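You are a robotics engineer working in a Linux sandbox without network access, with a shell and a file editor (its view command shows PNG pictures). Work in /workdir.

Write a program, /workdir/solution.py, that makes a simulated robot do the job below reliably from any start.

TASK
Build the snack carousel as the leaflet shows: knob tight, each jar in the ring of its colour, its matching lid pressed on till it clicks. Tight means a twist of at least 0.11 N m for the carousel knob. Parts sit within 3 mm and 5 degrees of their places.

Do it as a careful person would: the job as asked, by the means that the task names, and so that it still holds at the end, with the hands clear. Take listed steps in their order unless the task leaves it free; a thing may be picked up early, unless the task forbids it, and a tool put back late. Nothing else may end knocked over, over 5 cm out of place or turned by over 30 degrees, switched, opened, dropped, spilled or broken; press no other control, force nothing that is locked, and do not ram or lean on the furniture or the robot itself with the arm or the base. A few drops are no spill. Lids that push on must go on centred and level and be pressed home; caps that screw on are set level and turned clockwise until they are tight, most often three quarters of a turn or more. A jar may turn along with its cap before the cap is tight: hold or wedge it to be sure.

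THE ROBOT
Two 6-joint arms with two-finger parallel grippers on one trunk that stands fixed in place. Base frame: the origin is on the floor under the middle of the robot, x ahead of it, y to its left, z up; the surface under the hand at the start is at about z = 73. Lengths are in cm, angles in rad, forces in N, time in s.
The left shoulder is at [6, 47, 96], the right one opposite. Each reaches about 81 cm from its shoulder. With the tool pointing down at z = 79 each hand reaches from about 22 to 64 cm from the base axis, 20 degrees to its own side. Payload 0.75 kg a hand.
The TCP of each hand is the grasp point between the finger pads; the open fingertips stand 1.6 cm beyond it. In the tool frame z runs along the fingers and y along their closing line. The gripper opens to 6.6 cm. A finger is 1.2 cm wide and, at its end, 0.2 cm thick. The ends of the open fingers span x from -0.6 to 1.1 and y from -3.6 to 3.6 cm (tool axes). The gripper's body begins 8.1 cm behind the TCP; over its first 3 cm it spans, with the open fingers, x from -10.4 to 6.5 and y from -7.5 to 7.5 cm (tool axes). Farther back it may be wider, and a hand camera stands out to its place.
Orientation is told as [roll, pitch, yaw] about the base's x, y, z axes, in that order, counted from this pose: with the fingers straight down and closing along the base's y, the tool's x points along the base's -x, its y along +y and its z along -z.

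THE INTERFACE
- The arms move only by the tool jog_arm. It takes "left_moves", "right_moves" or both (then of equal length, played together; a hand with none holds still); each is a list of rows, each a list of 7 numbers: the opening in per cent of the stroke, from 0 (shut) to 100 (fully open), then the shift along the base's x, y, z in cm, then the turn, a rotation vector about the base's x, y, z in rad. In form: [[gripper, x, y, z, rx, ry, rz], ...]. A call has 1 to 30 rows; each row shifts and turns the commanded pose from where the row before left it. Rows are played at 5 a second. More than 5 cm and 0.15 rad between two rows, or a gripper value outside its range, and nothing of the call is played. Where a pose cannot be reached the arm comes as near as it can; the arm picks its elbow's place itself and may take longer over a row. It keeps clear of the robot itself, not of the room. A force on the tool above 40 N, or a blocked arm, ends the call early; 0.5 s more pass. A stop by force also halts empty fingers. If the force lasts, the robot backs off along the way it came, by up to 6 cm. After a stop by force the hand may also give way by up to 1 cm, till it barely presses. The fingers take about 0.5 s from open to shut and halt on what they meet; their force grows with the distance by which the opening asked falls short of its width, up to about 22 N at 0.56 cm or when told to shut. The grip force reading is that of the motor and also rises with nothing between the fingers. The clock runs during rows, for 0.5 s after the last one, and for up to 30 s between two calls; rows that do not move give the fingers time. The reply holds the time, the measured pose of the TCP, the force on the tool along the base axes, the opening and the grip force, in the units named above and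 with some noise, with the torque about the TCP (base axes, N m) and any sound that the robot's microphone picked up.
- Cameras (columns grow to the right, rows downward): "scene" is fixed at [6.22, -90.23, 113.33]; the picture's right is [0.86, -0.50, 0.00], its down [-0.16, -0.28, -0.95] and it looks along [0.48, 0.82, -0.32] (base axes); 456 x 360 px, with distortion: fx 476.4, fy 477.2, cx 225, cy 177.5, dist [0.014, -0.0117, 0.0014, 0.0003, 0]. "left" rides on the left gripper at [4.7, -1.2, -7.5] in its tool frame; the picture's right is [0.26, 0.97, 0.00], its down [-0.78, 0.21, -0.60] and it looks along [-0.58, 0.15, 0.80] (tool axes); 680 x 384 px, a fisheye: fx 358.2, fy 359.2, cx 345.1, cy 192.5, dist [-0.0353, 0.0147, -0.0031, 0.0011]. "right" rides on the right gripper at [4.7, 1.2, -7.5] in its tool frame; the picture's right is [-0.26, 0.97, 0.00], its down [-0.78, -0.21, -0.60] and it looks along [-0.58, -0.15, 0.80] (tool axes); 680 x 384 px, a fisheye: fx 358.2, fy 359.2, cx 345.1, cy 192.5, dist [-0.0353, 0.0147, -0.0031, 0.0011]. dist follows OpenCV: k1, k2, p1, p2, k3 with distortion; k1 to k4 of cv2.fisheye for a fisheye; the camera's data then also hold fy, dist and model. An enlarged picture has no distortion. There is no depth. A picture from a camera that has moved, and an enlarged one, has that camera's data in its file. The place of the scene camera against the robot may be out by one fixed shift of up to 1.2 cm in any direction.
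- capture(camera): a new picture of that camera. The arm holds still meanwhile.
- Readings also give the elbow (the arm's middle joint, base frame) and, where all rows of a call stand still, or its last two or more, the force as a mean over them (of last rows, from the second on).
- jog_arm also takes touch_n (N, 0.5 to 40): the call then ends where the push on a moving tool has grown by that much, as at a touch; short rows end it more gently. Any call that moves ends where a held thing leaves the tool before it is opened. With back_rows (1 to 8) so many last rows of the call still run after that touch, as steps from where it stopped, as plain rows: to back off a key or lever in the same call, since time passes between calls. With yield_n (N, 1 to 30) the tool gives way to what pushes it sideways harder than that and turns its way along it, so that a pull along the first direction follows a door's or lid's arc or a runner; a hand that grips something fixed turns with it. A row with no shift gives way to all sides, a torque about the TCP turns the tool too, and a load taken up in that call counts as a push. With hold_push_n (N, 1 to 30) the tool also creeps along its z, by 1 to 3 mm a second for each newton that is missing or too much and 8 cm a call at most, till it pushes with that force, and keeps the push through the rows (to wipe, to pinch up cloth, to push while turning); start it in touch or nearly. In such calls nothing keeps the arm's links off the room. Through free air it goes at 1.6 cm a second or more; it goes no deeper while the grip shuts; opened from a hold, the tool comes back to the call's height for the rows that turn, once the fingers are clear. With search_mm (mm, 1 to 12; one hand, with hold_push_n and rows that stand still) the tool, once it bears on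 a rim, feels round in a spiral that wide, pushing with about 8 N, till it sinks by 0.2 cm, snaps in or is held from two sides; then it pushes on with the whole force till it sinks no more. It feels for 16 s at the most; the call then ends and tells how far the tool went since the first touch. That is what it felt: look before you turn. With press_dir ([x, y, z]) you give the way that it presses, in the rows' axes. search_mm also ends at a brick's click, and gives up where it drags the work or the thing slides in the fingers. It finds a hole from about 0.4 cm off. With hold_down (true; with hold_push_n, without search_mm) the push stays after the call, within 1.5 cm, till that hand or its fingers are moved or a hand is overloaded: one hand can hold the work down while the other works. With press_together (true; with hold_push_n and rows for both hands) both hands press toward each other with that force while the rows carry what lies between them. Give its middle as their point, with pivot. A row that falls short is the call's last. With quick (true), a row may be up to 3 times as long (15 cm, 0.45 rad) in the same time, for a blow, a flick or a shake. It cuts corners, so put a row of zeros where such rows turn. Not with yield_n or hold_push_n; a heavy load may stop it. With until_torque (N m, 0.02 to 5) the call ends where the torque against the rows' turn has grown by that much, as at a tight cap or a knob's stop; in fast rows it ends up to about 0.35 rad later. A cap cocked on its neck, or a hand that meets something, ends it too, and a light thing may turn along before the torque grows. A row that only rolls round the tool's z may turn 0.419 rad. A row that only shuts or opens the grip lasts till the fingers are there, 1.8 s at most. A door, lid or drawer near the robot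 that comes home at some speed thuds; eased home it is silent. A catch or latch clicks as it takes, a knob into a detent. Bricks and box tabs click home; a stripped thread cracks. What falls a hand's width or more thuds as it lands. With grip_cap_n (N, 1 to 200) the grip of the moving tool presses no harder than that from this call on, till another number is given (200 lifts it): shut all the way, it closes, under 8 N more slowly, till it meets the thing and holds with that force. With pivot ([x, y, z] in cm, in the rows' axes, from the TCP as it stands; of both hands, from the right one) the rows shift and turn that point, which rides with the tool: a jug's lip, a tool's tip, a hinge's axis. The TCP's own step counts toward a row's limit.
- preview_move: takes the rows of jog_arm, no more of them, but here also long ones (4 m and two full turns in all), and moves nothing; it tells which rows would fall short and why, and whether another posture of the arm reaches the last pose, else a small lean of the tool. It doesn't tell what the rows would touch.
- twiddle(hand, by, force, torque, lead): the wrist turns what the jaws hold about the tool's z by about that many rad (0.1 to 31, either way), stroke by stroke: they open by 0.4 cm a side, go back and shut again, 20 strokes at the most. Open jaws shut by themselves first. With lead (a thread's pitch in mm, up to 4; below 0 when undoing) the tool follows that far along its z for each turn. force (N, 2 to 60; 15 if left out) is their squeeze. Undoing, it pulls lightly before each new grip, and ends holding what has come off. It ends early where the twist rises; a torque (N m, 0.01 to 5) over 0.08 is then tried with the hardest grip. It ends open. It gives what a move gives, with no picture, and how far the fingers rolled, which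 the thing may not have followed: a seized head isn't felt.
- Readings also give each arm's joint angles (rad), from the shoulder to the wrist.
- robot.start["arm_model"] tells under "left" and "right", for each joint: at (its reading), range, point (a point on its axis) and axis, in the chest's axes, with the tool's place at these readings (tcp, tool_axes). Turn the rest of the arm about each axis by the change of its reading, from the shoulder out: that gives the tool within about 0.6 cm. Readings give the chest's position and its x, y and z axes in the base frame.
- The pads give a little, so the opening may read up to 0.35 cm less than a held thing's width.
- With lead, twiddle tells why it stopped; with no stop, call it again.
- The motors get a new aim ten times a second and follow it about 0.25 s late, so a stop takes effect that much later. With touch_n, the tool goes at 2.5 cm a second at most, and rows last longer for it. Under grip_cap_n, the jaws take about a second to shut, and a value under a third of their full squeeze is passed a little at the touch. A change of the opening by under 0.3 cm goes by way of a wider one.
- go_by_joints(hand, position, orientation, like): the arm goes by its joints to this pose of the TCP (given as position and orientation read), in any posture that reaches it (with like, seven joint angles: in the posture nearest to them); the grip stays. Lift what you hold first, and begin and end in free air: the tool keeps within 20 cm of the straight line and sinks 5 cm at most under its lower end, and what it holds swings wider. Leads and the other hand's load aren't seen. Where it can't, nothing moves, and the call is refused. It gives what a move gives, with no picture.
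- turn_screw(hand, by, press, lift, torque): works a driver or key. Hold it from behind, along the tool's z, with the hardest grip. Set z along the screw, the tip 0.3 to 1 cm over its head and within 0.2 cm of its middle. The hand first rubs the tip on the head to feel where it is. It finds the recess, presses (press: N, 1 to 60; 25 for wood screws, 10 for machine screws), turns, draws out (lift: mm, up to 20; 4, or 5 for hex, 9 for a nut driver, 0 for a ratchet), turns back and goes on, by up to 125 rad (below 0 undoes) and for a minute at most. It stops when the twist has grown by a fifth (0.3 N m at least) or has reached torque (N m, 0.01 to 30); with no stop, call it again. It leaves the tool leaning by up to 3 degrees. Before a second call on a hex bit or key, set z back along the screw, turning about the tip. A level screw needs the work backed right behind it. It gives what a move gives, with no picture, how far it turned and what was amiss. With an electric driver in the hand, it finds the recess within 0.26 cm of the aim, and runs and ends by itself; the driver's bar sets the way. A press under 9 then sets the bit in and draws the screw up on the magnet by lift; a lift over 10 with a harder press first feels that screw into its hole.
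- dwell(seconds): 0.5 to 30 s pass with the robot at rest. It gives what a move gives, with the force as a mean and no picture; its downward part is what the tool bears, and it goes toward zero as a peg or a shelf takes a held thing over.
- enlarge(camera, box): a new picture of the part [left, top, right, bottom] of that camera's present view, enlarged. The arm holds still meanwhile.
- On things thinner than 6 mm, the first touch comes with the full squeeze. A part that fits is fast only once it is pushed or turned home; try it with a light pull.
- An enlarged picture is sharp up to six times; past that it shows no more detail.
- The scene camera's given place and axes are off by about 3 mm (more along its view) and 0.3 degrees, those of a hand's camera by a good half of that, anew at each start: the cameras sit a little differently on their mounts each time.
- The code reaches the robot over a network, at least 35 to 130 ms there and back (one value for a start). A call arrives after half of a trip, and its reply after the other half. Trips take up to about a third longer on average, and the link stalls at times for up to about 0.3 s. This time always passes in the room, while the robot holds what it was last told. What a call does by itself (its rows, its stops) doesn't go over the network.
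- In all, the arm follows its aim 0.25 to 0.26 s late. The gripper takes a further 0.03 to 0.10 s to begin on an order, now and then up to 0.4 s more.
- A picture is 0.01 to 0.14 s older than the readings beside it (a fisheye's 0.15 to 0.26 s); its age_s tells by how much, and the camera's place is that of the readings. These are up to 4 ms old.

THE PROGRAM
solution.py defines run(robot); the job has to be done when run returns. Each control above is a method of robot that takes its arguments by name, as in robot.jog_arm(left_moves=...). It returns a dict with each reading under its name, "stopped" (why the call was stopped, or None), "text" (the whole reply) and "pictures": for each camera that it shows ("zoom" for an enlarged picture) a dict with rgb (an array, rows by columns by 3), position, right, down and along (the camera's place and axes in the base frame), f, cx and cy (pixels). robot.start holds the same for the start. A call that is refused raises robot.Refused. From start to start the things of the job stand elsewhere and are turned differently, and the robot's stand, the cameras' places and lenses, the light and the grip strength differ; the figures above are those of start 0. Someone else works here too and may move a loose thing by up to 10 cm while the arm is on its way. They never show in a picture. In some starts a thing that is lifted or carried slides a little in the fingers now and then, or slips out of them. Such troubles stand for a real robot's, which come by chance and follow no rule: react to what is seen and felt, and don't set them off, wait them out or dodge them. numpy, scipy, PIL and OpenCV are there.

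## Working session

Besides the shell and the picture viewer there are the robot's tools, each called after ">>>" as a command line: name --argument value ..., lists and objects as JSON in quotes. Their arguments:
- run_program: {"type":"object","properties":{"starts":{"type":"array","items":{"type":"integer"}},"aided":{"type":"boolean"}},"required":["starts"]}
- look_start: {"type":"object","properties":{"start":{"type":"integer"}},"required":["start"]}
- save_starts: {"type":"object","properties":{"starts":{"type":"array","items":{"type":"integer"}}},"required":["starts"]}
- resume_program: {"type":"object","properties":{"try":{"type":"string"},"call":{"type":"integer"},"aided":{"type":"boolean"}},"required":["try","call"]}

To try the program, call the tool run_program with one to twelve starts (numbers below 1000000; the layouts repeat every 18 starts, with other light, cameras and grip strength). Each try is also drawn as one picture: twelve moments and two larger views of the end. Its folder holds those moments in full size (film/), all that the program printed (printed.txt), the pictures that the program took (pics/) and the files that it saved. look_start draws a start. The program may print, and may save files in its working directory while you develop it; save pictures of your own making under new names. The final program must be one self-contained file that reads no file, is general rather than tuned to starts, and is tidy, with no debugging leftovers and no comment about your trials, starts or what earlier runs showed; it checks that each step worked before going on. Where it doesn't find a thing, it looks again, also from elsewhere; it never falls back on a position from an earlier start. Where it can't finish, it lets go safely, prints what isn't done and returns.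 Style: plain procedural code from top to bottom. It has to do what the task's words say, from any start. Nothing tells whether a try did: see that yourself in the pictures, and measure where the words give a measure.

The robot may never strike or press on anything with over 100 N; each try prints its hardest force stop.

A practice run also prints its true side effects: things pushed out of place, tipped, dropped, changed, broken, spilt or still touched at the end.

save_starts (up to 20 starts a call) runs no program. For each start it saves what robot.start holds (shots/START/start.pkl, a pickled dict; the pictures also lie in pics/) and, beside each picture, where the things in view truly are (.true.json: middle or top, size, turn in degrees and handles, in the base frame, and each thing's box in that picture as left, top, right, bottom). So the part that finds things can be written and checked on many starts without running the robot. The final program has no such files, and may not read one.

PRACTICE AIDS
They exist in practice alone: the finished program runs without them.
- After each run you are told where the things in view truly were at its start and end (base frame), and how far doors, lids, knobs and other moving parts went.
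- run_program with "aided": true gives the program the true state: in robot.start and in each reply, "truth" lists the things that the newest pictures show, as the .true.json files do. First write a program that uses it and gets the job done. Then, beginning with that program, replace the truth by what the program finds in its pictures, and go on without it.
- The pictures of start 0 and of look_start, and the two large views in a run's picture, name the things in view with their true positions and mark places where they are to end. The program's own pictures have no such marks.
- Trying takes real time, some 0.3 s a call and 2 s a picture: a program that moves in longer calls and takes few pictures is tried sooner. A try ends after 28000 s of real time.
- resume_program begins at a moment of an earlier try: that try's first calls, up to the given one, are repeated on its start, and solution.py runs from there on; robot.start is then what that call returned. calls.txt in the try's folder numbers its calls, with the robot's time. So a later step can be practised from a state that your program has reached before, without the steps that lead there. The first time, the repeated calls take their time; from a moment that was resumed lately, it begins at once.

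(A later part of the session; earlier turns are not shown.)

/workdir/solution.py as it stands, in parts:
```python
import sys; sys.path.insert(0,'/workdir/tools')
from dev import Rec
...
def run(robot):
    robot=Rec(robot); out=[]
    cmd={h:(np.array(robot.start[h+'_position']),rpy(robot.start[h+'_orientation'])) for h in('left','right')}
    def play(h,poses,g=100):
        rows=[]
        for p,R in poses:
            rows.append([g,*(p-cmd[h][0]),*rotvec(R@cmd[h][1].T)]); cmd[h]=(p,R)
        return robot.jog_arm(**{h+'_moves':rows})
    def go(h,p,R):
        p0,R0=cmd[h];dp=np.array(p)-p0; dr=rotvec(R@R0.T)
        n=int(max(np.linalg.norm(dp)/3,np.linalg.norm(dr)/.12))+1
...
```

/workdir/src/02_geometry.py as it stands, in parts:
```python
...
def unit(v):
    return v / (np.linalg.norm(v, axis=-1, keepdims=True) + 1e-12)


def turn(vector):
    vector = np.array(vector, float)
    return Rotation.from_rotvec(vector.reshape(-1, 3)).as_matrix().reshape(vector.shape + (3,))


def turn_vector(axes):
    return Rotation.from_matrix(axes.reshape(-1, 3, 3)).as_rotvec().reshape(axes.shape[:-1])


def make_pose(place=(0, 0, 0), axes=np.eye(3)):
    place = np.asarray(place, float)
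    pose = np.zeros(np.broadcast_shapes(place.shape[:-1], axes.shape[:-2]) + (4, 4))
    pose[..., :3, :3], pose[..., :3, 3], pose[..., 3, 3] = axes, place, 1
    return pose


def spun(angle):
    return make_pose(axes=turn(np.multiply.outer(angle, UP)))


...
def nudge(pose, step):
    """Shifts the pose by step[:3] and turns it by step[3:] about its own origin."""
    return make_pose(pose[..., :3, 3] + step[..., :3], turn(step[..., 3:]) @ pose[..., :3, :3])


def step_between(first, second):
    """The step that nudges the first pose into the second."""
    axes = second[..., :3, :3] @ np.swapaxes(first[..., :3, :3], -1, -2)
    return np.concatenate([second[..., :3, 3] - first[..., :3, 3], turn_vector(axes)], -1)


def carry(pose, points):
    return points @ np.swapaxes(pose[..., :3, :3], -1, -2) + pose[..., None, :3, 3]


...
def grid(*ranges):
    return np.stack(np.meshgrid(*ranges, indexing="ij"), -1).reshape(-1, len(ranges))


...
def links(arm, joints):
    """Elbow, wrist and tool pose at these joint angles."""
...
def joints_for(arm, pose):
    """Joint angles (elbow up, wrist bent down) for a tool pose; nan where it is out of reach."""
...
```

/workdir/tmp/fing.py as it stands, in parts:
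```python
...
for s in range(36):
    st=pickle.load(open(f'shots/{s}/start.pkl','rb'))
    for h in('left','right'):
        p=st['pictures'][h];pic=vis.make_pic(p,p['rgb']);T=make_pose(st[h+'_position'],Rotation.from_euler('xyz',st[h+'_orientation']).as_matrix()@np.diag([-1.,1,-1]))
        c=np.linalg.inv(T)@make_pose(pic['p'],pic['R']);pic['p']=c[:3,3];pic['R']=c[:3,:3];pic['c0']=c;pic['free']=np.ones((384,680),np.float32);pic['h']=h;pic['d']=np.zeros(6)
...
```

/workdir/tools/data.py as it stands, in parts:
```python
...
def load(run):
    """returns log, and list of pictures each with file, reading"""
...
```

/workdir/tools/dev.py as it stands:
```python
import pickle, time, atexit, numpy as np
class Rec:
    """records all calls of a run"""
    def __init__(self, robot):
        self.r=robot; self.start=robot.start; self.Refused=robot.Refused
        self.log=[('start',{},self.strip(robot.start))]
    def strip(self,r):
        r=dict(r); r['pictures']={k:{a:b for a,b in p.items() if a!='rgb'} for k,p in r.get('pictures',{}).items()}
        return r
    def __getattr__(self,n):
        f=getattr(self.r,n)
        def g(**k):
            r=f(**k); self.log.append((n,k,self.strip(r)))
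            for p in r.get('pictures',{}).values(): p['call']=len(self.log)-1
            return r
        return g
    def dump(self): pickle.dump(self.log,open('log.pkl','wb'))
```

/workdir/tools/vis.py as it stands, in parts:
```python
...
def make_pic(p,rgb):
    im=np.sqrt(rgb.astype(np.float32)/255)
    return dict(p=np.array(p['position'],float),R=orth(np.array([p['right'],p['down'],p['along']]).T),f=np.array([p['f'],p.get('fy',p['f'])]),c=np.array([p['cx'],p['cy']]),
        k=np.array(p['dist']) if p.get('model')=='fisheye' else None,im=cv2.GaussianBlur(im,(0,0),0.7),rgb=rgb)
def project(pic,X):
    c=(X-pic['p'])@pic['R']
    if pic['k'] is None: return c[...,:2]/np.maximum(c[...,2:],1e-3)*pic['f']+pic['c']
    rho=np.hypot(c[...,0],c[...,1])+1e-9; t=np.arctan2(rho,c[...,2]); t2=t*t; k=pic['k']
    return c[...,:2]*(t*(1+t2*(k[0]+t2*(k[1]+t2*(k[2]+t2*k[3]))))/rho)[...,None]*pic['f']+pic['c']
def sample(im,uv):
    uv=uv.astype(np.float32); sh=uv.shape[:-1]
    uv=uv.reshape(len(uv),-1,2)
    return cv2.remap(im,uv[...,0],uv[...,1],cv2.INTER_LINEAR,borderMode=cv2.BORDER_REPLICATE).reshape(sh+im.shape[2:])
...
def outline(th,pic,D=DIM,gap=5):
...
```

View /workdir/tmp/a.png

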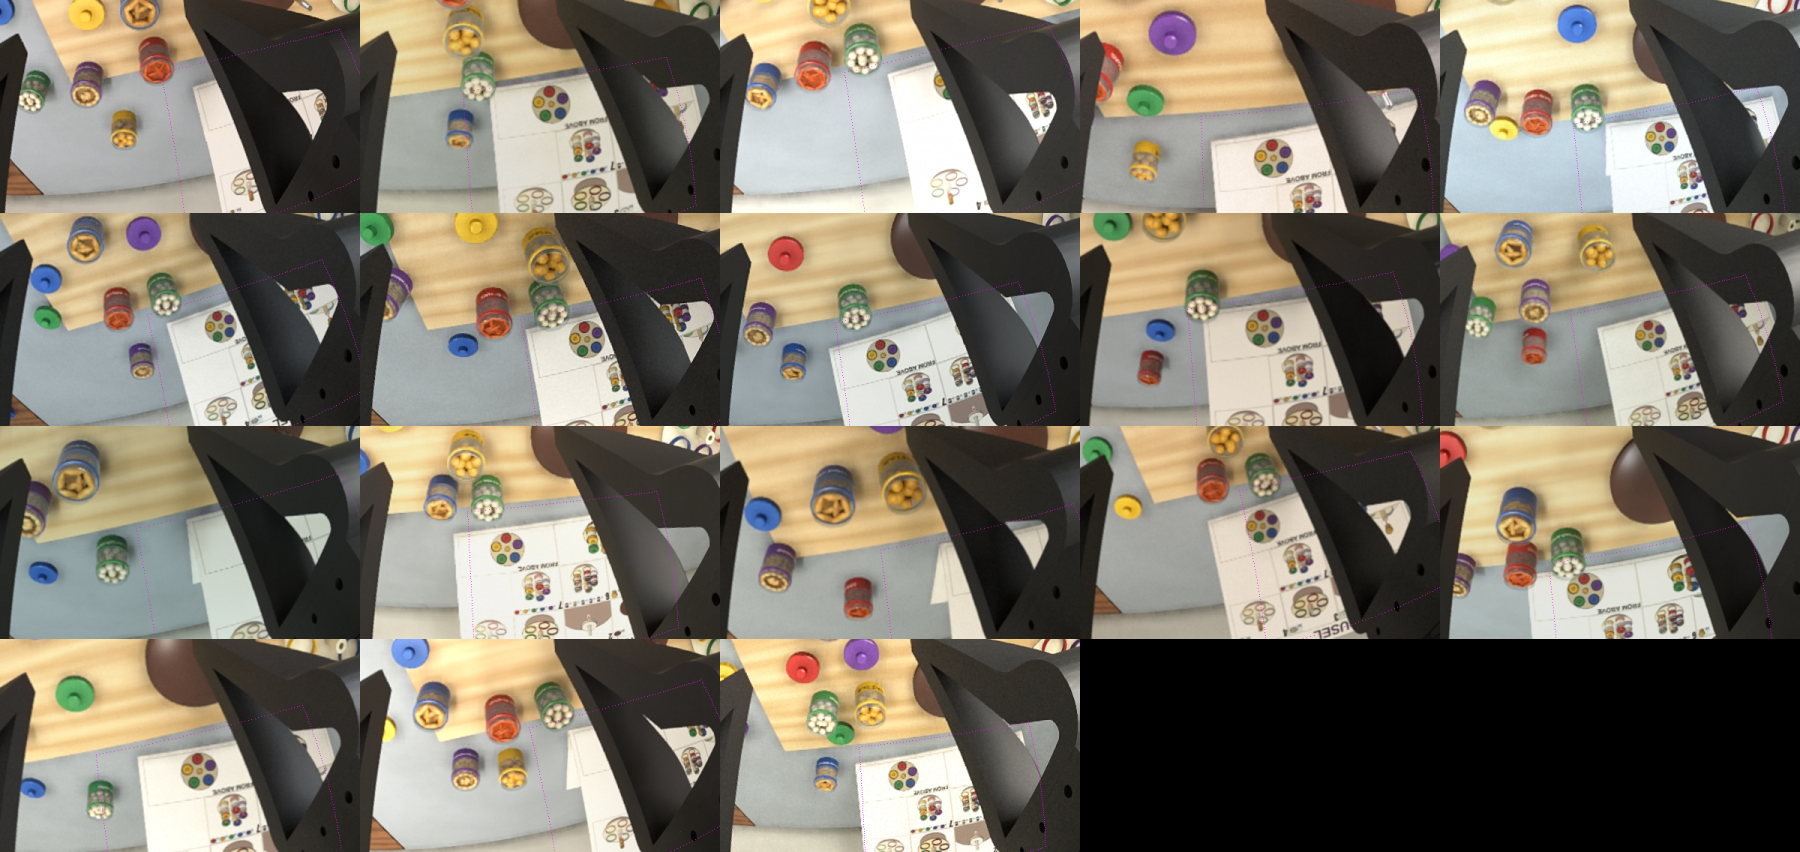

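View /workdir/tmp/b.png

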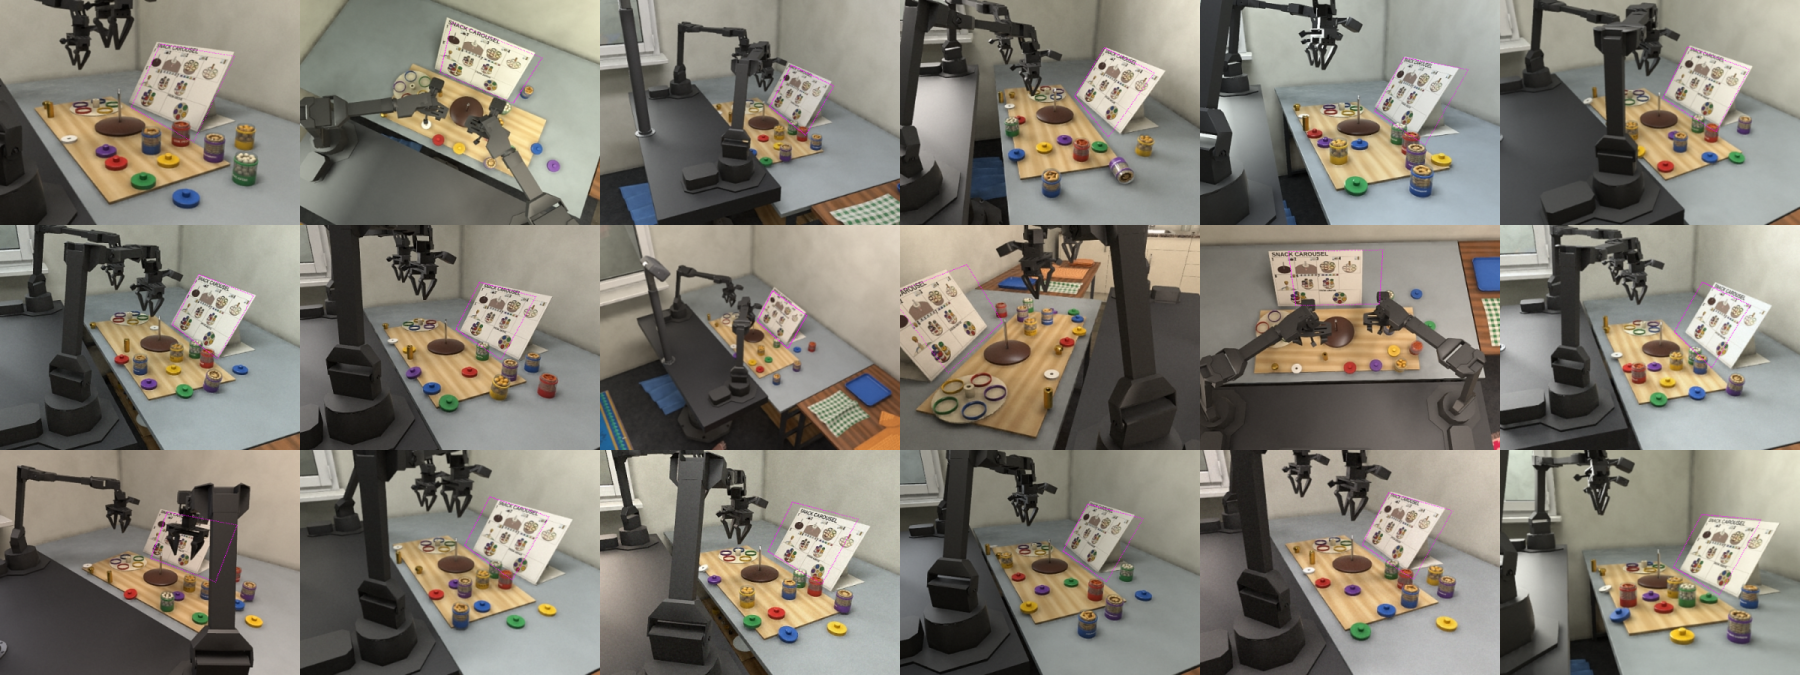

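```bash
cd /workdir
cat > src/01_head.py <<'EOF'
"""Builds the snack carousel: bearing ring, turntable, column, knob, five jars, five lids.

The hand cameras find each part by its colour and fit its outline. One Kalman filter keeps the
poses of the parts together with the errors of both arms, so that each picture also calibrates
the arm that took it. Lengths are in cm, angles in rad.
"""
from types import SimpleNamespace as Record

import cv2
import numpy as np
from numpy.linalg import inv, norm
from scipy.spatial.transform import Rotation

DEGREE = np.pi / 180
AHEAD, LEFT, UP = np.eye(3)

# The arms.
JOINTS = [0, 1, 3, 4, 5, 6]
UPPER_ARM, FOREARM, HAND_LENGTH = np.array([5.955, 0, 30]), 30.0, 19.98
TOOL_IN_HAND = np.array([[0, 0, 1.0], [0, 1, 0], [-1, 0, 0]])
TOOL_DOWN = np.diag([-1.0, 1, -1])
STICKING = np.array([5, 12.5, 5, 1.5, 1.5, 3]) / 1000     # by this much a joint trails its aim
STROKE, FINGERTIP = 6.6, 1.6

# The place of work.
TABLE_HEIGHT = 73.0
BOARD = np.array([17.0, 38.0, 0.9])                       # half depth, half width, thickness
PLINTH_FRONT, PLINTH_TOP = 16.5, 84.0                     # what the arms stand on

# Paints: soft limits (none, full, full, none) of hue, saturation and brightness.
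COLOURS = ["red", "yellow", "green", "blue", "purple"]    # the rings, counter-clockwise
PAINTS = {
    "red": ((-22, -12, 11, 17), (.25, .42, 2, 3), (.15, .3, 8, 9)),
    "yellow": ((31, 39, 58, 66), (.44, .54, 2, 3), (.2, .35, 8, 9)),
    "green": ((60, 80, 155, 175), (.12, .22, 2, 3), (.08, .16, 8, 9)),
    "blue": ((200, 212, 243, 255), (.16, .28, 2, 3), (.1, .2, 8, 9)),
    "purple": ((250, 262, 325, 342), (.12, .2, 2, 3), (.1, .2, 8, 9)),
    "brown": ((-10, 4, 26, 32), (.08, .17, .58, .7), (.1, .18, .56, .7)),
    "gold": ((24, 31, 50, 60), (.48, .58, 2, 3), (.1, .2, 8, 9)),
    "white": ((-99, -98, 458, 459), (-2, -1, .17, .26), (.62, .76, 8, 9)),
    "wood": ((20, 29, 45, 56), (.2, .3, .5, .6), (.3, .45, 8, 9)),
}
WOOD_RGB = np.array([217, 181.5, 130]) / 255

# Each part is a stack of upright drums: x, y, outer radius, inner radius, bottom, top, paint,
# and the edges that show (t top rim, b bottom rim, s sides, h rim of the hole, f its floor).
RING_PLACES = [(7 * np.cos(a), 7 * np.sin(a)) for a in np.arange(5) * 72 * DEGREE]
SHAPES = {
    "base": [(0, 0, 8.5, 0, 0.1, 0.8, "brown", "tb"), (0, 0, 4.5, 0, 0.8, 1.6, "brown", ""),
             (0, 0, 0.5, 0, 1.9, 12.65, None, "s"), (0, 0, 0.39, 0, 12.65, 14.15, None, "s")],
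    "bearing": [(0, 0, 2.4, 0.58, 0.05, 0.87, "white", "tbsh")],
    "turntable": [(0, 0, 10.4, 0, 0.05, 0.42, None, "tb"), (0, 0, 1.38, 0.58, 0.42, 3.87, None, "tsh")]
    + [(x, y, 3.07, 2.79, 0.42, 1.3, colour, "tbshf") for (x, y), colour in zip(RING_PLACES, COLOURS)],
    "column": [(0, 0, 1.18, 0.58, 0.05, 5.92, "gold", "tbsh")],
    "knob": [(0, 0, 1.15, 0, 0.05, 1.75, "gold", "bs"), (0, 0, 1.62, 0, 1.75, 2.5, "gold", "tbs"),
             (0, 0, 1.28, 0, 2.5, 3.05, "gold", "t")],
    "jar": [(0, 0, 2.7, 2.6, 0.1, 2.55, "own", "tbs"), (0, 0, 2.7, 2.5, 5.5, 5.9, "own", "tb"),
            (0, 0, 2.3, 0, 0.1, 6.4, None, ""), (0, 0, 2.6, 2.6, 0, 7.0, None, "")],
    "lid": [(0, 0, 2.9, 0, 0.05, 1.17, "own", "tbs"), (0, 0, 0.89, 0, 1.3, 2.55, "own", "ts")],
}

# The filter's numbers for one arm, and how little is known of them at first.
OFFSETS, SHIFT, MOUNT, PLAY = slice(0, 6), slice(6, 9), slice(9, 15), slice(15, 21)
ARM_DOUBT = np.r_[np.array([.9, .7, .7, 2.5, 2.5, 2.5]) * DEGREE, [.9] * 3, [.16] * 3, [.004] * 3, [.0007] * 6]
ARM_DRIFT = np.r_[np.array([.01, .02, .02, .05, .05, .05]) * DEGREE, [.01] * 3, [0] * 12]


class Setback(Exception):
    """A step did not work out as planned."""


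EOF
cat > src/03_filter.py <<'EOF'
# -------------------------------------------------------------- the filter
# The state holds each arm's errors and each thing's pose on its carrier: the room (None), a
# hand or another thing. Functions of the state also take a stack of states.

def new_job(robot):
    job = Record(robot=robot, arms={}, things={}, heard="")
    size = 0
    for name, sign in (("left", -1), ("right", 1)):
        model = robot.start["arm_model"][name]
        tool = reported_tool(robot.start, name)
        job.arms[name] = Record(
            name=name, kind="arm", sign=sign, slot=np.arange(size, size + len(ARM_DOUBT)),
            shoulder=np.add(model["point"][1], robot.start["chest position"]),
            limits=np.array(model["range"])[JOINTS], command=tool, sense=np.zeros(6), grip=100, held=None,
            camera=inv(tool) @ reported_camera(robot.start["pictures"][name]), balance=None)
        size += len(ARM_DOUBT)
    names = ["board", "base", "turntable"] + [f"{c} {kind}" for kind in ("lid", "jar") for c in COLOURS]
    for name in names + ["bearing", "column", "knob"]:
        colour, _, kind = name.rpartition(" ")
        shape = SHAPES.get(kind, [])
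        job.things[name] = Record(
            name=name, kind=kind, colour=colour, slot=np.arange(size, size + 6), anchor=np.eye(4),
            carrier=None, known=False, resting=False, done=False, sightings=0, misses=0, score=0,
            drums=np.array([drum[:6] for drum in shape]), edges=[drum[7] for drum in shape],
            paints=[colour if drum[6] == "own" else drum[6] for drum in shape])
        size += 6
    job.state, job.spread = np.zeros(size), np.zeros((size, size))
    take_readings(job, robot.start)
    for arm in job.arms.values():
        arm.aim = arm.joints
        forget(job, arm.slot, ARM_DOUBT)
    return job


def reported_tool(reply, name):
    axes = Rotation.from_euler("xyz", reply[name + "_orientation"]).as_matrix() @ TOOL_DOWN
    return make_pose(reply[name + "_position"], axes)


def reported_camera(shot):
    axes = np.transpose([shot["right"], shot["down"], shot["along"]])
    return make_pose(shot["position"], turn(turn_vector(axes)))


def take_readings(job, reply):
    for arm in job.arms.values():
        arm.joints = np.array(reply[arm.name + "_joint angles"])[JOINTS]
        arm.opening = reply[arm.name + "_opening"]
        arm.load = np.r_[reply[arm.name + "_ft_force"], reply[arm.name + "_moment"]]


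def pose_of(item, state):
    """Where a thing, or an arm's tool, truly is."""
    if item is None:
        return np.eye(4)
    own = state[..., item.slot]
    if item.kind == "arm":
        return make_pose(own[..., SHIFT]) @ links(item, item.joints + own[..., OFFSETS] + own[..., PLAY])[2]
    return pose_of(item.carrier, state) @ nudge(item.anchor, own)


def mount_of(arm, state):
    return nudge(arm.camera, state[..., arm.slot[MOUNT]])


def camera_of(arm, state):
    return pose_of(arm, state) @ mount_of(arm, state)


def where(job, item):
    return pose_of(item, job.state)


def linearise(measure, state):
    values = measure(np.vstack([state, state + 1e-5 * np.eye(len(state))]))
    return values[0], (values[1:] - values[0]).T / 1e-5


def believe(job, measure, doubt):
    """Takes in that measure(state) is zero, to within doubt (deviations or a covariance)."""
    state = job.state
    for _ in range(3):
        value, slope = linearise(measure, state)
        noise = doubt if np.ndim(doubt) == 2 else np.diag(np.square(doubt) * np.ones(len(value)))
        gain = job.spread @ slope.T @ inv(slope @ job.spread @ slope.T + noise)
        state = job.state - gain @ (value + slope @ (job.state - state))
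    keep = np.eye(len(state)) - gain @ slope
    job.state, job.spread = state, keep @ job.spread @ keep.T + gain @ noise @ gain.T


def forget(job, slot, doubt):
    job.state[slot] = job.spread[slot] = job.spread[:, slot] = 0
    loosen(job, slot, doubt)


def loosen(job, slot, doubt):
    job.spread[slot, slot] += np.square(doubt)


def put(job, thing, carrier, pose, doubt):
    """Starts afresh with the thing at this pose on its carrier."""
    thing.carrier, thing.anchor, thing.known, thing.resting, thing.misses = carrier, pose, True, False, 0
    forget(job, thing.slot, doubt)


def hand_over(job, thing, carrier, doubt):
    """Gives the thing, where it is, to another carrier."""
    def on_carrier(state):
        return inv(pose_of(carrier, state)) @ pose_of(thing, state)

    anchor = on_carrier(job.state)
    change = np.eye(len(job.state))
    change[thing.slot] = linearise(lambda state: step_between(anchor, on_carrier(state)), job.state)[1]
    job.spread = change @ job.spread @ change.T
    job.state[thing.slot] = 0
    thing.carrier, thing.anchor, thing.resting = carrier, anchor, False
    loosen(job, thing.slot, doubt)


def doubt_of(place, tilt, height=None, yaw=None):
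    return np.array([place, place, place if height is None else height, tilt, tilt, tilt if yaw is None else yaw])


EOF
cat > src/05_motion.py <<'EOF'
# ------------------------------------------------------------------ motion

def leaning(place, azimuth, lean):
    """The tool at this place, its fingers swung from straight down toward the azimuth."""
    swing = turn(np.multiply.outer(-np.asarray(lean), LEFT)) @ TOOL_DOWN
    return make_pose(place) @ spun(azimuth) @ make_pose(axes=swing)


def readings_for(job, arm, pose):
    """The joint readings at which the tool truly has this pose; nan where the arm can't well do it."""
    own = job.state[arm.slot]
    joints = joints_for(arm, make_pose(-own[SHIFT]) @ pose) - own[OFFSETS]
    low = np.maximum(arm.limits[:, 0] + 0.06, [-2, -1, 0.5, -2.0, 0.2, -9])
    high = np.minimum(arm.limits[:, 1] - 0.06, [2, 9, 2.75, 2.0, 9, 9])
    return np.where(((joints > low) & (joints < high)).all(-1, keepdims=True), joints, np.nan)


def strain(joints):
    """How awkward a posture is: stretched out, straight in the wrist or twisted."""
    cost = (np.maximum(0.95 - joints[..., 2], 0) / 0.3) ** 2 + (np.maximum(0.55 - joints[..., 4], 0) / 0.2) ** 2
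    return np.nan_to_num(cost + 0.2 * joints[..., 3] ** 2 + 0.1 * joints[..., 5] ** 2, nan=np.inf)


def hand_balls(arm, opening):
    """Balls (x, y, z, radius) in the tool's frame that fill the hand."""
    finger = [(.3, .25, 1.15, .45), (.2, .5, .2, .7), (-.5, .9, -1.2, .75), (.7, .9, -1.2, .75),
              (-1, 1.25, -2.8, .95), (.9, 1.25, -2.8, .95), (-1.3, 1.7, -4.6, 1.2), (1.1, 1.7, -4.6, 1.2),
              (-1, 2.2, -6.6, 1.6), (1, 2.2, -6.6, 1.6)]
    balls = [(x, side * (y + opening / 2), z, radius) for x, y, z, radius in finger for side in (-1, 1)]
    balls += [(x, y, -9.25, 1.6) for x in (-.8, .8) for y in np.linspace(-6.3, 6.3, 6)]
    balls += [(5.2, 1.2 * arm.sign, -8.6, 1.8), (3, 1.2 * arm.sign, -9.5, 1.6), (-1.2, 0, -12.2, 3.2),
              (-6, 0, -12.7, 2.6), (-9, 0, -12.7, 2.6), (0, 0, -16, 3.6)]
    return np.array(balls)


def thing_balls(thing, pose):
    """Points on the rims of a thing, as balls of no size."""
    points = [(x + radius * np.cos(a), y + radius * np.sin(a), height)
              for x, y, radius, _, low, high in thing.drums[:2] for height in (low, high)
              for a in np.arange(0, 2 * np.pi, min(0.8, 2 / radius))]
    return np.c_[carry(pose, np.array(points)), np.zeros(len(points))]


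def box_distance(beyond):
    return norm(np.maximum(beyond, 0), axis=-1) + np.minimum(beyond.max(-1), 0)


def distance_to(job, thing, points):
    local = carry(inv(where(job, thing)), points)
    if thing.kind == "board":
        return box_distance(np.abs(local) - BOARD)
    x, y, radius, _, low, high = thing.drums.T
    out = np.hypot(local[..., :1] - x, local[..., 1:2] - y) - radius
    return box_distance(np.stack([out, np.maximum(low - local[..., 2:], local[..., 2:] - high)], -1)).min(-1)


def distance_to_leaflet(job, points):
    """The leaflet leans back behind the board, along the stretch where no part stands."""
    to_board = inv(where(job, job.things["board"]))
    places = [(to_board @ where(job, thing))[:2, 3] for thing in job.things.values()
              if thing.known and thing.carrier is None]
    job.leaflet_end = max([getattr(job, "leaflet_end", -28)] + [y + 6.5 for x, y in places if x > 19 and y < -15])
    x, y, z = np.moveaxis(carry(to_board, points), -1, 0)
    return box_distance(np.stack([0.89 * (18 - x) + 0.45 * z, job.leaflet_end - y, y - 28, z - 29], -1))


def clearance(job, arm, joints, balls, ignore=(), floor_slack=0.0):
    """The least gap between the arm, at each of these joint readings, and all that is around it."""
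    own = job.state[arm.slot]
    gaps = np.full(joints.shape[:-1], -np.inf)
    valid = np.isfinite(joints).all(-1)
    if not valid.any():
        return gaps
    elbow, wrist, tool = links(arm, joints[valid] + own[OFFSETS])
    forearm = np.linspace(wrist, elbow, 7, axis=1)[:, :5]
    points = np.concatenate([carry(tool, balls[:, :3]), forearm], 1) + own[SHIFT]
    nearest = np.minimum(points[..., 2] - TABLE_HEIGHT + floor_slack,
                         box_distance(points[..., ::2] - [PLINTH_FRONT + 1, PLINTH_TOP + 1]))
    for thing in job.things.values():
        if thing.known and thing.kind == "board":
            nearest = np.minimum(nearest, distance_to(job, thing, points) + floor_slack)
            nearest = np.minimum(nearest, distance_to_leaflet(job, points))
        elif thing.known and thing.carrier is not arm and thing.name not in ignore:
            close = norm(points - where(job, thing)[:3, 3], axis=-1) < thing.drums[:, 2:].max() + 10
            nearest[close] = np.minimum(nearest[close], distance_to(job, thing, points[close]))
    gaps[valid] = (nearest - np.r_[balls[:, 3], [3.8] * 5]).min(-1)
    return gaps


def line(first, second, count=8):
    return nudge(first, np.linspace(0, 1, count)[:, None] * step_between(first, second))


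def paced(arm, path, speed):
    """Cuts a path of joint readings into rows, gently started and ended; speed 1 is the fastest."""
    tools = links(arm, path)[2]
    steps = step_between(tools[:-1], tools[1:])
    lengths = np.max([norm(steps[:, :3], axis=1) / 3.0, norm(steps[:, 3:], axis=1) / 0.1,
                      np.abs(np.diff(path, axis=0)).max(1) / 0.16], 0)
    along = np.r_[0, np.cumsum(lengths + 1e-9)] / speed
    ramp = np.arange(int(along[-1] + 2.6)) + 0.6
    shares = np.cumsum(np.minimum(np.minimum(ramp, ramp[::-1]) / 2, 1))
    return np.transpose([np.interp(shares / shares[-1] * along[-1], along, joint) for joint in path.T])


def play(job, arm, aims, **options):
    """Plays one row for each aim, leading every joint by what its friction takes."""
    for first in range(0, len(aims), 30):
        rows = []
        for aim in aims[first:first + 30]:
            arm.sense = np.clip(arm.sense + (aim - arm.aim) / 0.0006, -1, 1)
            command = links(arm, aim + STICKING * arm.sense)[2]
            rows.append([float(arm.grip)] + step_between(arm.command, command).tolist())
            arm.aim, arm.command = aim, command
        reply = job.robot.jog_arm(**{arm.name + "_moves": rows}, **options)
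        take_readings(job, reply)
    return reply


def follow(job, arm, path, speed=1.0, free=True):
    """Moves along a path of joint readings. In free air, what it ends off by corrects later moves."""
    if not np.isfinite(path).all():
        raise Setback(f"the {arm.name} arm does not reach there")
    aims = paced(arm, np.vstack([arm.aim, path]), speed)
    reply = play(job, arm, np.vstack([aims, aims[-1]]))
    if free:
        arm.command = links(arm, arm.aim + STICKING * arm.sense + 0.7 * (arm.joints - arm.aim))[2]
        arm.aim = arm.joints
    return reply


def aimed_pose(job, arm):
    own = job.state[arm.slot]
    return make_pose(own[SHIFT]) @ links(arm, arm.aim + own[OFFSETS])[2]


def glide(job, arm, pose, speed=0.4, free=True):
    """Moves the tool to the pose along a straight line."""
    return follow(job, arm, readings_for(job, arm, line(aimed_pose(job, arm), pose)[1:]), speed, free)


def settle(job, arm, pose, within=0.1, tries=4):
    """Edges the tool on until it is at the pose."""
    for _ in range(tries):
        error = step_between(where(job, arm), pose)
        if norm(error * [1, 1, 0.6, 6, 6, 3]) < within:
            break
        glide(job, arm, pose)


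def way_up(job, arm, pose):
    """Joint readings along a way straight up from the pose, drawn in where the arm is too short."""
    inward = unit((arm.shoulder - pose[:3, 3]) * [1, 1, 0])
    way = []
    for height in np.arange(0, 26, 2.0):
        shifts = height * UP + np.outer([0, .1, .2, .35, .5, -.2], height * inward)
        joints = readings_for(job, arm, make_pose(shifts) @ pose)
        way += list(joints[np.isfinite(joints).all(1)][:1])
    return np.array(way).reshape(-1, 6)


def travel(job, arm, pose):
    """Takes the tool up, across and down to the pose, no higher than is needed to clear everything."""
    balls = hand_balls(arm, arm.opening)
    if arm.held:
        balls = np.vstack([balls, thing_balls(arm.held, inv(where(job, arm)) @ where(job, arm.held))])
    if not np.isfinite(readings_for(job, arm, pose)).all():
        raise Setback(f"the {arm.name} arm does not reach there")
    up, down = np.vstack([arm.aim, way_up(job, arm, aimed_pose(job, arm))[1:]]), way_up(job, arm, pose)
    clear_up, clear_down = (np.flatnonzero(clearance(job, arm, way, balls) > 2.5) for way in (up, down))
    for i, j in sorted(grid(clear_up, clear_down), key=sum):
        across = np.linspace(up[i], down[j], int(np.abs(down[j] - up[i]).max() / 0.04) + 2)
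        if clearance(job, arm, across, balls).min() > 2.2:
            follow(job, arm, np.vstack([up[:i], across, down[:j][::-1]]), 0.8 if arm.held else 1.0)
            return
    raise Setback(f"the {arm.name} arm has no free way")


EOF
cat > tools/build.py <<'EOF'
"""build.py [extra files...]: src/0*.py (+ dev extras) -> solution.py ; also tmp/lib.py"""
import sys,glob
src=''.join(open(f).read() for f in sorted(glob.glob('/workdir/src/0*.py'))).rstrip()+'\n'
open('/workdir/tmp/lib.py','w').write(src)
if sys.argv[1:]!=['lib']:
    open('/workdir/solution.py','w').write(src+''.join('\n\n'+open(f).read() for f in sys.argv[1:]))
EOF
python3 tools/build.py lib
cat > tmp/cover.py <<'EOF'
import sys; sys.path[:0]=['/workdir/tools','/workdir/tmp']
from lib import *
import pickle,vis
np.set_printoptions(precision=2,suppress=True,linewidth=200)
st=pickle.load(open('shots/0/start.pkl','rb'));job=new_job(Record(start=st))
S=[(25,-44,102,5,-5),(43,-46,100,20,15),(45,-28,100,0,0),(42,-14,101,-10,20),(29,-10,102,25,0),(24,-25,103,5,-8)]
X=grid(np.arange(82,14,-4.),np.arange(62,-63,-2.),[75.]);n=0
for arm in job.arms.values():
    pic=vis.make_pic(st['pictures'][arm.name],st['pictures'][arm.name]['rgb'])
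    for x,y,z,a,l in S:
        T=leaning([x,y*arm.sign,z],a*DEGREE*arm.sign,l*DEGREE);print(readings_for(job,arm,T)) if arm.sign>0 else 0
        c=T@arm.camera;pic['p']=c[:3,3];pic['R']=c[:3,:3];ok=True
        m=np.zeros((384,680),np.float32);cv2.fillPoly(m,[np.array([(0,0),(680,0),(680,130),(447,88),(447,125),(560,384),(205,384),(238,165),(225,143),(0,270)])],1.)
        if arm.sign<0: m=m[:,::-1].copy()
        for d in([3,0,0],[-3,0,0],[0,3,0],[0,-3,0],[0,0,5]):
            uv=vis.project(pic,X+d);ok=ok&(uv>0).all(1)&(uv<[679,383]).all(1)&(vis.sample(m,uv)>.5)
        n=n+ok
for x,r in zip(np.arange(82,14,-4),n.reshape(17,-1)): print(x,''.join(map(str,r)).replace('0','.'))
P=[[pickle.load(open(f'shots/{s}/start.pkl','rb'))[h+'_position'] for h in('left','right')] for s in range(36)];print(np.min(P,0),np.max(P,0))
EOF
python3 tmp/cover.py
```

```text
[ 0.15 -0.49  2.17  0.01  1.54  0.06]
[-0.02 -0.1   1.91  0.11  1.09 -0.41]
[0.45 0.26 1.42 0.   1.46 0.45]
[ 0.86  0.32  1.34 -0.31  1.31  1.09]
[1.01 0.27 1.35 0.   1.52 0.58]
[ 0.82 -0.17  1.87  0.09  1.55  0.73]
82 ....12233334445566555566332222444322233356655666644444333221...
78 .....223344445555666665434333334433332334666666655554443222....
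74 111111233334444555676665543333333333335556666665554444333211111
70 211122334444455556766555554443322344445554566766555544443322111
66 322213333444445554465545555444343344455554556545554444433321222
62 333323433344444544433334555554444444555443343444544443333432333
58 334444445433444444332224444544323444544433233344344433444333333
54 444544444555655443333222434444444444434422333334455655544444444
50 333344444455666644444333444455666666444433444444666555444444434
46 223334444445555443211222322233334333222322211344455554444444332
42 222333444444443322222222112222322222211122222223344544444443322
38 111233333333322222222221111111111111111122222222224333334433222
34 221111133332222222222221111222221122111112222222221233333212111
30 222222222111222112222221333344323343333212222211112211122222222
26 222222222222222333333333344443222224444433333333332222222222222
22 222221111111111112221111.11..........11111122222111111111122222
18 111111111111......11........................11.....111111111111
[[ 26.35   4.85  95.09]
 [ 26.01 -68.82  94.37]] [[ 42.11  28.2  107.83]
 [ 43.87  -8.41 108.09]]
```

```bash
cd /workdir && df -h . | tail -1 && mkdir -p dev && cat > dev/collect.py <<'EOF'
import sys; sys.path.insert(0,'/workdir/tools')
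from dev import Rec
np.set_printoptions(precision=2,suppress=True,linewidth=200)
S=[(25,-44,102,5,-5),(43,-46,100,20,15),(45,-28,100,0,0),(42,-14,101,-10,20),(27,-9,102,25,-8),(24,-25,103,5,-8)]
def run(robot):
    robot=Rec(robot);job=new_job(robot);L,R=job.arms['left'],job.arms['right']
    P=lambda arm,x,y,z,a,l:leaning([x,y*arm.sign,z],a*DEGREE*arm.sign,l*DEGREE)
    go=lambda arm,T:follow(job,arm,np.linspace(arm.aim,readings_for(job,arm,T),20)[1:])
    go(L,P(L,*S[0]));E=[]
    for arm in(R,L):
        for s in S:
            go(arm,P(arm,*s));E.append(norm(step_between(where(job,arm),P(arm,*s))[:3]));robot.capture(camera=arm.name)
        if arm is R: go(R,P(R,*S[0]))
    print(np.array(E),robot.log[-2][2]['time_s'])
    robot.dump()
EOF
python3 tools/build.py dev/collect.py
```

```text
/dev/vda        252G  1.7G   80G   3% /
```

>>> run_program --starts '[19,21,23,24,26,32]'

```text
start 19: the program ran to its end; ended at 37 s after 26 calls; force stops 0; side effects: none; picture: runs/010_start19/film.png
truly, at the start (base frame, cm): carousel base middle [47.0, 0.0, 81.0], turned -90.0 degrees; bearing ring middle [32.0, 15.0, 74.3], turned -90.0 degrees; carousel turntable middle [47.2, 30.5, 75.8], turned -87.0 degrees; carousel column middle [49.8, 16.0, 76.9], turned -106.0 degrees; red snack jar middle [39.8, -15.6, 77.4], turned -88.0 degrees; yellow snack jar middle [47.3, -16.5, 77.4], turned -106.0 degrees; green snack jar middle [56.0, -16.5, 77.4], turned -92.0 degrees; blue snack jar middle [69.7, -23.3, 76.5], turned 85.0 degrees; purple snack jar middle [27.4, -20.7, 77.4], turned 94.0 degrees; carousel knob middle [27.4, 36.2, 75.5], turned -117.0 degrees; red jar lid middle [27.4, 6.0, 75.2], turned 116.0 degrees; yellow jar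 lid middle [27.9, -4.9, 75.2], turned 167.0 degrees; green jar lid middle [37.3, -27.4, 75.2], turned 104.0 degrees; blue jar lid middle [44.0, -38.6, 75.1], turned -101.0 degrees; purple jar lid middle [39.7, -48.6, 74.3], turned -40.0 degrees; carousel board middle [43.5, 0.0, 73.4], turned -90.0 degrees
truly, at the end (base frame, cm): carousel base middle [47.0, 0.0, 81.0], turned -90.0 degrees; bearing ring middle [32.0, 15.0, 74.3], turned -90.0 degrees; carousel turntable middle [47.2, 30.5, 75.8], turned -87.0 degrees; carousel column middle [49.8, 16.0, 76.9], turned -106.0 degrees; red snack jar middle [39.8, -15.6, 77.4], turned -88.0 degrees; yellow snack jar middle [47.3, -16.5, 77.4], turned -106.0 degrees; green snack jar middle [56.0, -16.5, 77.4], turned -92.0 degrees; blue snack jar middle [69.7, -23.3, 76.5], turned 85.0 degrees; purple snack jar middle [27.4, -20.7, 77.4], turned 94.0 degrees; carousel knob middle [27.4, 36.2, 75.5], turned -117.0 degrees; red jar lid middle [27.4, 6.0, 75.2], turned 116.0 degrees; yellow jar lid middle [27.9, -4.9, 75.2], turned 167.0 degrees; green jar lid middle [37.3, -27.4, 75.2], turned 104.0 degrees; blue jar lid middle [44.0, -38.6, 75.1], turned -101.0 degrees; purple jar lid middle [39.7, -48.6, 74.3], turned -40.0 degrees; carousel board middle [43.5, 0.0, 73.4], turned -90.0 degrees
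[0.78 0.66 0.42 0.37 0.25 0.96 0.18 0.7  0.27 0.31 0.27 1.02] 36.9

start 21: the program ran to its end; ended at 35 s after 26 calls; force stops 0; side effects: none; picture: runs/010_start21/film.png
truly, at the start (base frame, cm): carousel base middle [52.0, 0.0, 81.0], turned -90.0 degrees; bearing ring middle [32.6, 12.7, 74.3], turned 49.0 degrees; carousel turntable middle [53.8, 24.4, 75.8], turned 174.0 degrees; carousel column middle [29.0, 21.4, 76.0], turned 113.0 degrees; red snack jar middle [53.0, -32.1, 77.4], turned 156.0 degrees; yellow snack jar middle [76.2, -33.3, 76.5], turned 154.0 degrees; green snack jar middle [31.7, -11.7, 77.4], turned 141.0 degrees; blue snack jar middle [39.7, -44.3, 76.5], turned 167.0 degrees; purple snack jar middle [62.3, -43.0, 75.7], turned 177.0 degrees; carousel knob middle [34.9, 24.4, 75.5], turned -164.0 degrees; red jar lid middle [35.3, -2.4, 75.2], turned 23.0 degrees; yellow jar lid middle [41.8, -24.9, 75.2], turned -90.0 degrees; green jar lid middle [61.4, -28.6, 75.2], turned 78.0 degrees; blue jar lid middle [31.7, -26.7, 75.2], turned -51.0 degrees; purple jar lid middle [50.3, -21.6, 75.2], turned 127.0 degrees; carousel board middle [48.5, 0.0, 73.4], turned -90.0 degrees
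truly, at the end (base frame, cm): carousel base middle [52.0, 0.0, 81.0], turned -90.0 degrees; bearing ring middle [32.6, 12.7, 74.3], turned 49.0 degrees; carousel turntable middle [53.8, 24.4, 75.8], turned 174.0 degrees; carousel column middle [29.0, 21.4, 76.0], turned 113.0 degrees; red snack jar middle [53.0, -32.1, 77.4], turned 156.0 degrees; yellow snack jar middle [76.2, -33.3, 76.5], turned 154.0 degrees; green snack jar middle [31.7, -11.7, 77.4], turned 141.0 degrees; blue snack jar middle [39.7, -44.3, 76.5], turned 167.0 degrees; purple snack jar middle [62.3, -43.0, 75.7], turned 177.0 degrees; carousel knob middle [34.9, 24.4, 75.5], turned -164.0 degrees; red jar lid middle [35.3, -2.4, 75.2], turned 23.0 degrees; yellow jar lid middle [41.8, -24.9, 75.2], turned -90.0 degrees; green jar lid middle [61.4, -28.6, 75.2], turned 78.0 degrees; blue jar lid middle [31.7, -26.7, 75.2], turned -51.0 degrees; purple jar lid middle [50.3, -21.6, 75.2], turned 127.0 degrees
[0.64 0.77 0.43 0.22 0.11 0.9  0.07 0.78 0.35 0.3  0.27 1.  ] 35.4

start 23: the program ran to its end; ended at 36 s after 26 calls; force stops 0; side effects: none; picture: runs/010_start23/film.png
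truly, at the start (base frame, cm): carousel base middle [47.0, 0.0, 81.0], turned -90.0 degrees; bearing ring middle [26.3, 34.7, 74.3], turned -1.0 degrees; carousel turntable middle [47.0, 28.6, 75.8], turned -176.0 degrees; carousel column middle [32.2, 40.3, 76.0], turned -91.0 degrees; red snack jar middle [56.0, -25.2, 77.4], turned -120.0 degrees; yellow snack jar middle [29.3, -8.1, 77.4], turned 43.0 degrees; green snack jar middle [56.0, -16.5, 77.4], turned -92.0 degrees; blue snack jar middle [41.1, -25.1, 77.4], turned -161.0 degrees; purple snack jar middle [73.2, -25.6, 76.5], turned -154.0 degrees; carousel knob middle [25.3, 5.1, 74.6], turned 52.0 degrees; red jar lid middle [29.8, -32.7, 75.2], turned 14.0 degrees; yellow jar lid middle [25.8, -19.7, 75.1], turned 106.0 degrees; green jar lid middle [55.4, -40.3, 74.8], turned 87.0 degrees; blue jar lid middle [46.7, -35.7, 75.2], turned -117.0 degrees; purple jar lid middle [44.7, -16.5, 75.2], turned 18.0 degrees; carousel board middle [43.5, 0.0, 73.4], turned -90.0 degrees
truly, at the end (base frame, cm): carousel base middle [47.0, 0.0, 81.0], turned -90.0 degrees; bearing ring middle [26.3, 34.7, 74.3], turned -1.0 degrees; carousel turntable middle [47.0, 28.6, 75.8], turned -176.0 degrees; carousel column middle [32.2, 40.3, 76.0], turned -91.0 degrees; red snack jar middle [56.0, -25.2, 77.4], turned -120.0 degrees; yellow snack jar middle [29.3, -8.1, 77.4], turned 43.0 degrees; green snack jar middle [56.0, -16.5, 77.4], turned -92.0 degrees; blue snack jar middle [41.1, -25.1, 77.4], turned -161.0 degrees; purple snack jar middle [73.2, -25.6, 76.5], turned -154.0 degrees; carousel knob middle [25.3, 5.1, 74.6], turned 52.0 degrees; red jar lid middle [29.8, -32.7, 75.2], turned 14.0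 degrees; yellow jar lid middle [25.8, -19.7, 75.1], turned 106.0 degrees; green jar lid middle [55.4, -40.3, 74.8], turned 87.0 degrees; blue jar lid middle [46.7, -35.7, 75.2], turned -117.0 degrees; purple jar lid middle [44.7, -16.5, 75.2], turned 18.0 degrees; carousel board middle [43.5, 0.0, 73.4], turned -90.0 degrees
[0.62 0.73 0.41 0.25 0.27 0.8  0.15 0.66 0.38 0.32 0.21 0.93] 36.2

start 24: the program ran to its end; ended at 35 s after 26 calls; force stops 0; side effects: none; picture: runs/010_start24/film.png
truly, at the start (base frame, cm): carousel base middle [52.0, 5.0, 81.0], turned -90.0 degrees; bearing ring middle [57.4, 22.7, 74.3], turned -68.0 degrees; carousel turntable middle [50.6, 41.1, 75.8], turned -78.0 degrees; carousel column middle [36.3, 3.4, 76.9], turned -180.0 degrees; red snack jar middle [61.0, -20.2, 77.4], turned -120.0 degrees; yellow snack jar middle [52.3, -11.5, 77.4], turned -106.0 degrees; green snack jar middle [61.0, -11.5, 77.4], turned -92.0 degrees; blue snack jar middle [35.3, -15.5, 77.4], turned -92.0 degrees; purple snack jar middle [54.1, -35.0, 77.0], turned -167.0 degrees; carousel knob middle [29.5, 37.2, 74.6], turned 102.0 degrees; red jar lid middle [31.6, -4.2, 75.2], turned -66.0 degrees; yellow jar lid middle [46.9, -19.8, 75.2], turned -21.0 degrees; green jar lid middle [44.1, -34.0, 75.0], turned -12.0 degrees; blue jar lid middle [71.3, -27.7, 74.3], turned -134.0 degrees; purple jar lid middle [34.6, -25.6, 75.2], turned -39.0 degrees; carousel board middle [48.5, 5.0, 73.4], turned -90.0 degrees
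truly, at the end (base frame, cm): carousel base middle [52.0, 5.0, 81.0], turned -90.0 degrees; bearing ring middle [57.4, 22.7, 74.3], turned -68.0 degrees; carousel turntable middle [50.6, 41.1, 75.8], turned -78.0 degrees; carousel column middle [36.3, 3.4, 76.9], turned -180.0 degrees; red snack jar middle [61.0, -20.2, 77.4], turned -120.0 degrees; yellow snack jar middle [52.3, -11.5, 77.4], turned -106.0 degrees; green snack jar middle [61.0, -11.5, 77.4], turned -92.0 degrees; blue snack jar middle [35.3, -15.5, 77.4], turned -92.0 degrees; purple snack jar middle [54.1, -35.0, 77.0], turned -167.0 degrees; carousel knob middle [29.5, 37.2, 74.6], turned 102.0 degrees; red jar lid middle [31.6, -4.2, 75.2], turned -66.0 degrees; yellow jar lid middle [46.9, -19.8, 75.2], turned -21.0 degrees; green jar lid middle [44.1, -34.0, 75.0], turned -12.0 degrees; blue jar lid middle [71.3, -27.7, 74.3], turned -134.0 degrees; purple jar lid middle [34.6, -25.6, 75.2], turned -39.0 degrees; carousel board middle [48.5, 5.0, 73.4], turned -90.0 degrees
[0.74 0.88 0.38 0.31 0.13 1.16 0.05 0.86 0.33 0.46 0.3  0.85] 35.1

start 26: the program ran to its end; ended at 35 s after 26 calls; force stops 0; side effects: none; picture: runs/010_start26/film.png
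truly, at the start (base frame, cm): carousel base middle [47.6, 2.8, 81.0], turned 93.0 degrees; bearing ring middle [28.1, -0.8, 74.3], turned -134.0 degrees; carousel turntable middle [45.6, 30.2, 75.8], turned -86.0 degrees; carousel column middle [28.8, 41.6, 76.0], turned -68.0 degrees; red snack jar middle [75.8, -33.1, 76.5], turned -160.0 degrees; yellow snack jar middle [41.2, -17.7, 77.4], turned -130.0 degrees; green snack jar middle [56.0, -16.5, 77.4], turned -92.0 degrees; blue snack jar middle [34.1, -46.6, 76.5], turned 36.0 degrees; purple snack jar middle [53.3, -43.7, 76.5], turned 20.0 degrees; carousel knob middle [29.6, 29.0, 75.5], turned 115.0 degrees; red jar lid middle [31.0, -31.8, 75.2], turned -15.0 degrees; yellow jar lid middle [30.4, -23.1, 75.2], turned 163.0 degrees; green jar lid middle [41.7, -26.6, 75.2], turned -86.0 degrees; blue jar lid middle [66.6, -27.8, 74.3], turned -22.0 degrees; purple jar lid middle [25.2, -10.8, 75.0], turned -87.0 degrees; carousel board middle [43.5, 0.0, 73.4], turned -90.0 degrees
truly, at the end (base frame, cm): carousel base middle [47.6, 2.8, 81.0], turned 93.0 degrees; bearing ring middle [28.1, -0.8, 74.3], turned -134.0 degrees; carousel turntable middle [45.6, 30.2, 75.8], turned -86.0 degrees; carousel column middle [28.8, 41.6, 76.0], turned -68.0 degrees; red snack jar middle [75.8, -33.1, 76.5], turned -160.0 degrees; yellow snack jar middle [41.2, -17.7, 77.4], turned -130.0 degrees; green snack jar middle [56.0, -16.5, 77.4], turned -92.0 degrees; blue snack jar middle [34.1, -46.6, 76.5], turned 36.0 degrees; purple snack jar middle [53.3, -43.7, 76.5], turned 20.0 degrees; carousel knob middle [29.6, 29.0, 75.5], turned 115.0 degrees; red jar lid middle [31.0, -31.8, 75.2], turned -15.0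 degrees; yellow jar lid middle [30.4, -23.1, 75.2], turned 163.0 degrees; green jar lid middle [41.7, -26.6, 75.2], turned -86.0 degrees; blue jar lid middle [66.6, -27.8, 74.3], turned -22.0 degrees; purple jar lid middle [25.2, -10.8, 75.0], turned -87.0 degrees; carousel board middle [43.5, 0.0, 73.4], turned -90.0 degrees
[0.75 0.49 0.43 0.48 0.48 0.77 0.4  0.42 0.45 0.31 0.13 1.27] 35.3

start 32: the program ran to its end; ended at 36 s after 26 calls; force stops 0; side effects: none; picture: runs/010_start32/film.png
truly, at the start (base frame, cm): carousel base middle [52.0, 5.0, 81.0], turned -90.0 degrees; bearing ring middle [31.3, 21.7, 74.3], turned 137.0 degrees; carousel turntable middle [53.0, 29.5, 75.8], turned -65.0 degrees; carousel column middle [29.3, 34.5, 76.0], turned 143.0 degrees; red snack jar middle [62.2, -19.5, 77.4], turned 168.0 degrees; yellow snack jar middle [35.4, -14.8, 77.4], turned 134.0 degrees; green snack jar middle [61.0, -11.5, 77.4], turned -92.0 degrees; blue snack jar middle [51.9, -17.0, 77.4], turned 106.0 degrees; purple snack jar middle [63.5, -32.0, 77.4], turned -153.0 degrees; carousel knob middle [36.8, 50.2, 74.6], turned -144.0 degrees; red jar lid middle [41.2, -24.7, 75.2], turned -16.0 degrees; yellow jar lid middle [53.9, -39.1, 74.3], turned -167.0 degrees; green jar lid middle [31.9, -25.0, 75.2], turned -138.0 degrees; blue jar lid middle [38.5, -35.1, 74.9], turned 10.0 degrees; purple jar lid middle [31.6, 7.8, 75.2], turned 42.0 degrees; carousel board middle [48.5, 5.0, 73.4], turned -90.0 degrees
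truly, at the end (base frame, cm): carousel base middle [52.0, 5.0, 81.0], turned -90.0 degrees; bearing ring middle [31.3, 21.7, 74.3], turned 137.0 degrees; carousel turntable middle [53.0, 29.5, 75.8], turned -65.0 degrees; carousel column middle [29.3, 34.5, 76.0], turned 143.0 degrees; red snack jar middle [62.2, -19.5, 77.4], turned 168.0 degrees; yellow snack jar middle [35.4, -14.8, 77.4], turned 134.0 degrees; green snack jar middle [61.0, -11.5, 77.4], turned -92.0 degrees; blue snack jar middle [51.9, -17.0, 77.4], turned 106.0 degrees; purple snack jar middle [63.5, -32.0, 77.4], turned -153.0 degrees; carousel knob middle [36.8, 50.2, 74.6], turned -144.0 degrees; red jar lid middle [41.2, -24.7, 75.2], turned -16.0 degrees; yellow jar lid middle [53.9, -39.1, 74.3], turned -167.0 degrees; green jar lid middle [31.9, -25.0, 75.2], turned -138.0 degrees; blue jar lid middle [38.5, -35.1, 74.9], turned 10.0 degrees; purple jar lid middle [31.6, 7.8, 75.2], turned 42.0 degrees; carousel board middle [48.5, 5.0, 73.4], turned -90.0 degrees
[0.46 0.7  0.36 0.41 0.22 1.02 0.15 0.85 0.36 0.28 0.21 0.85] 35.4
```

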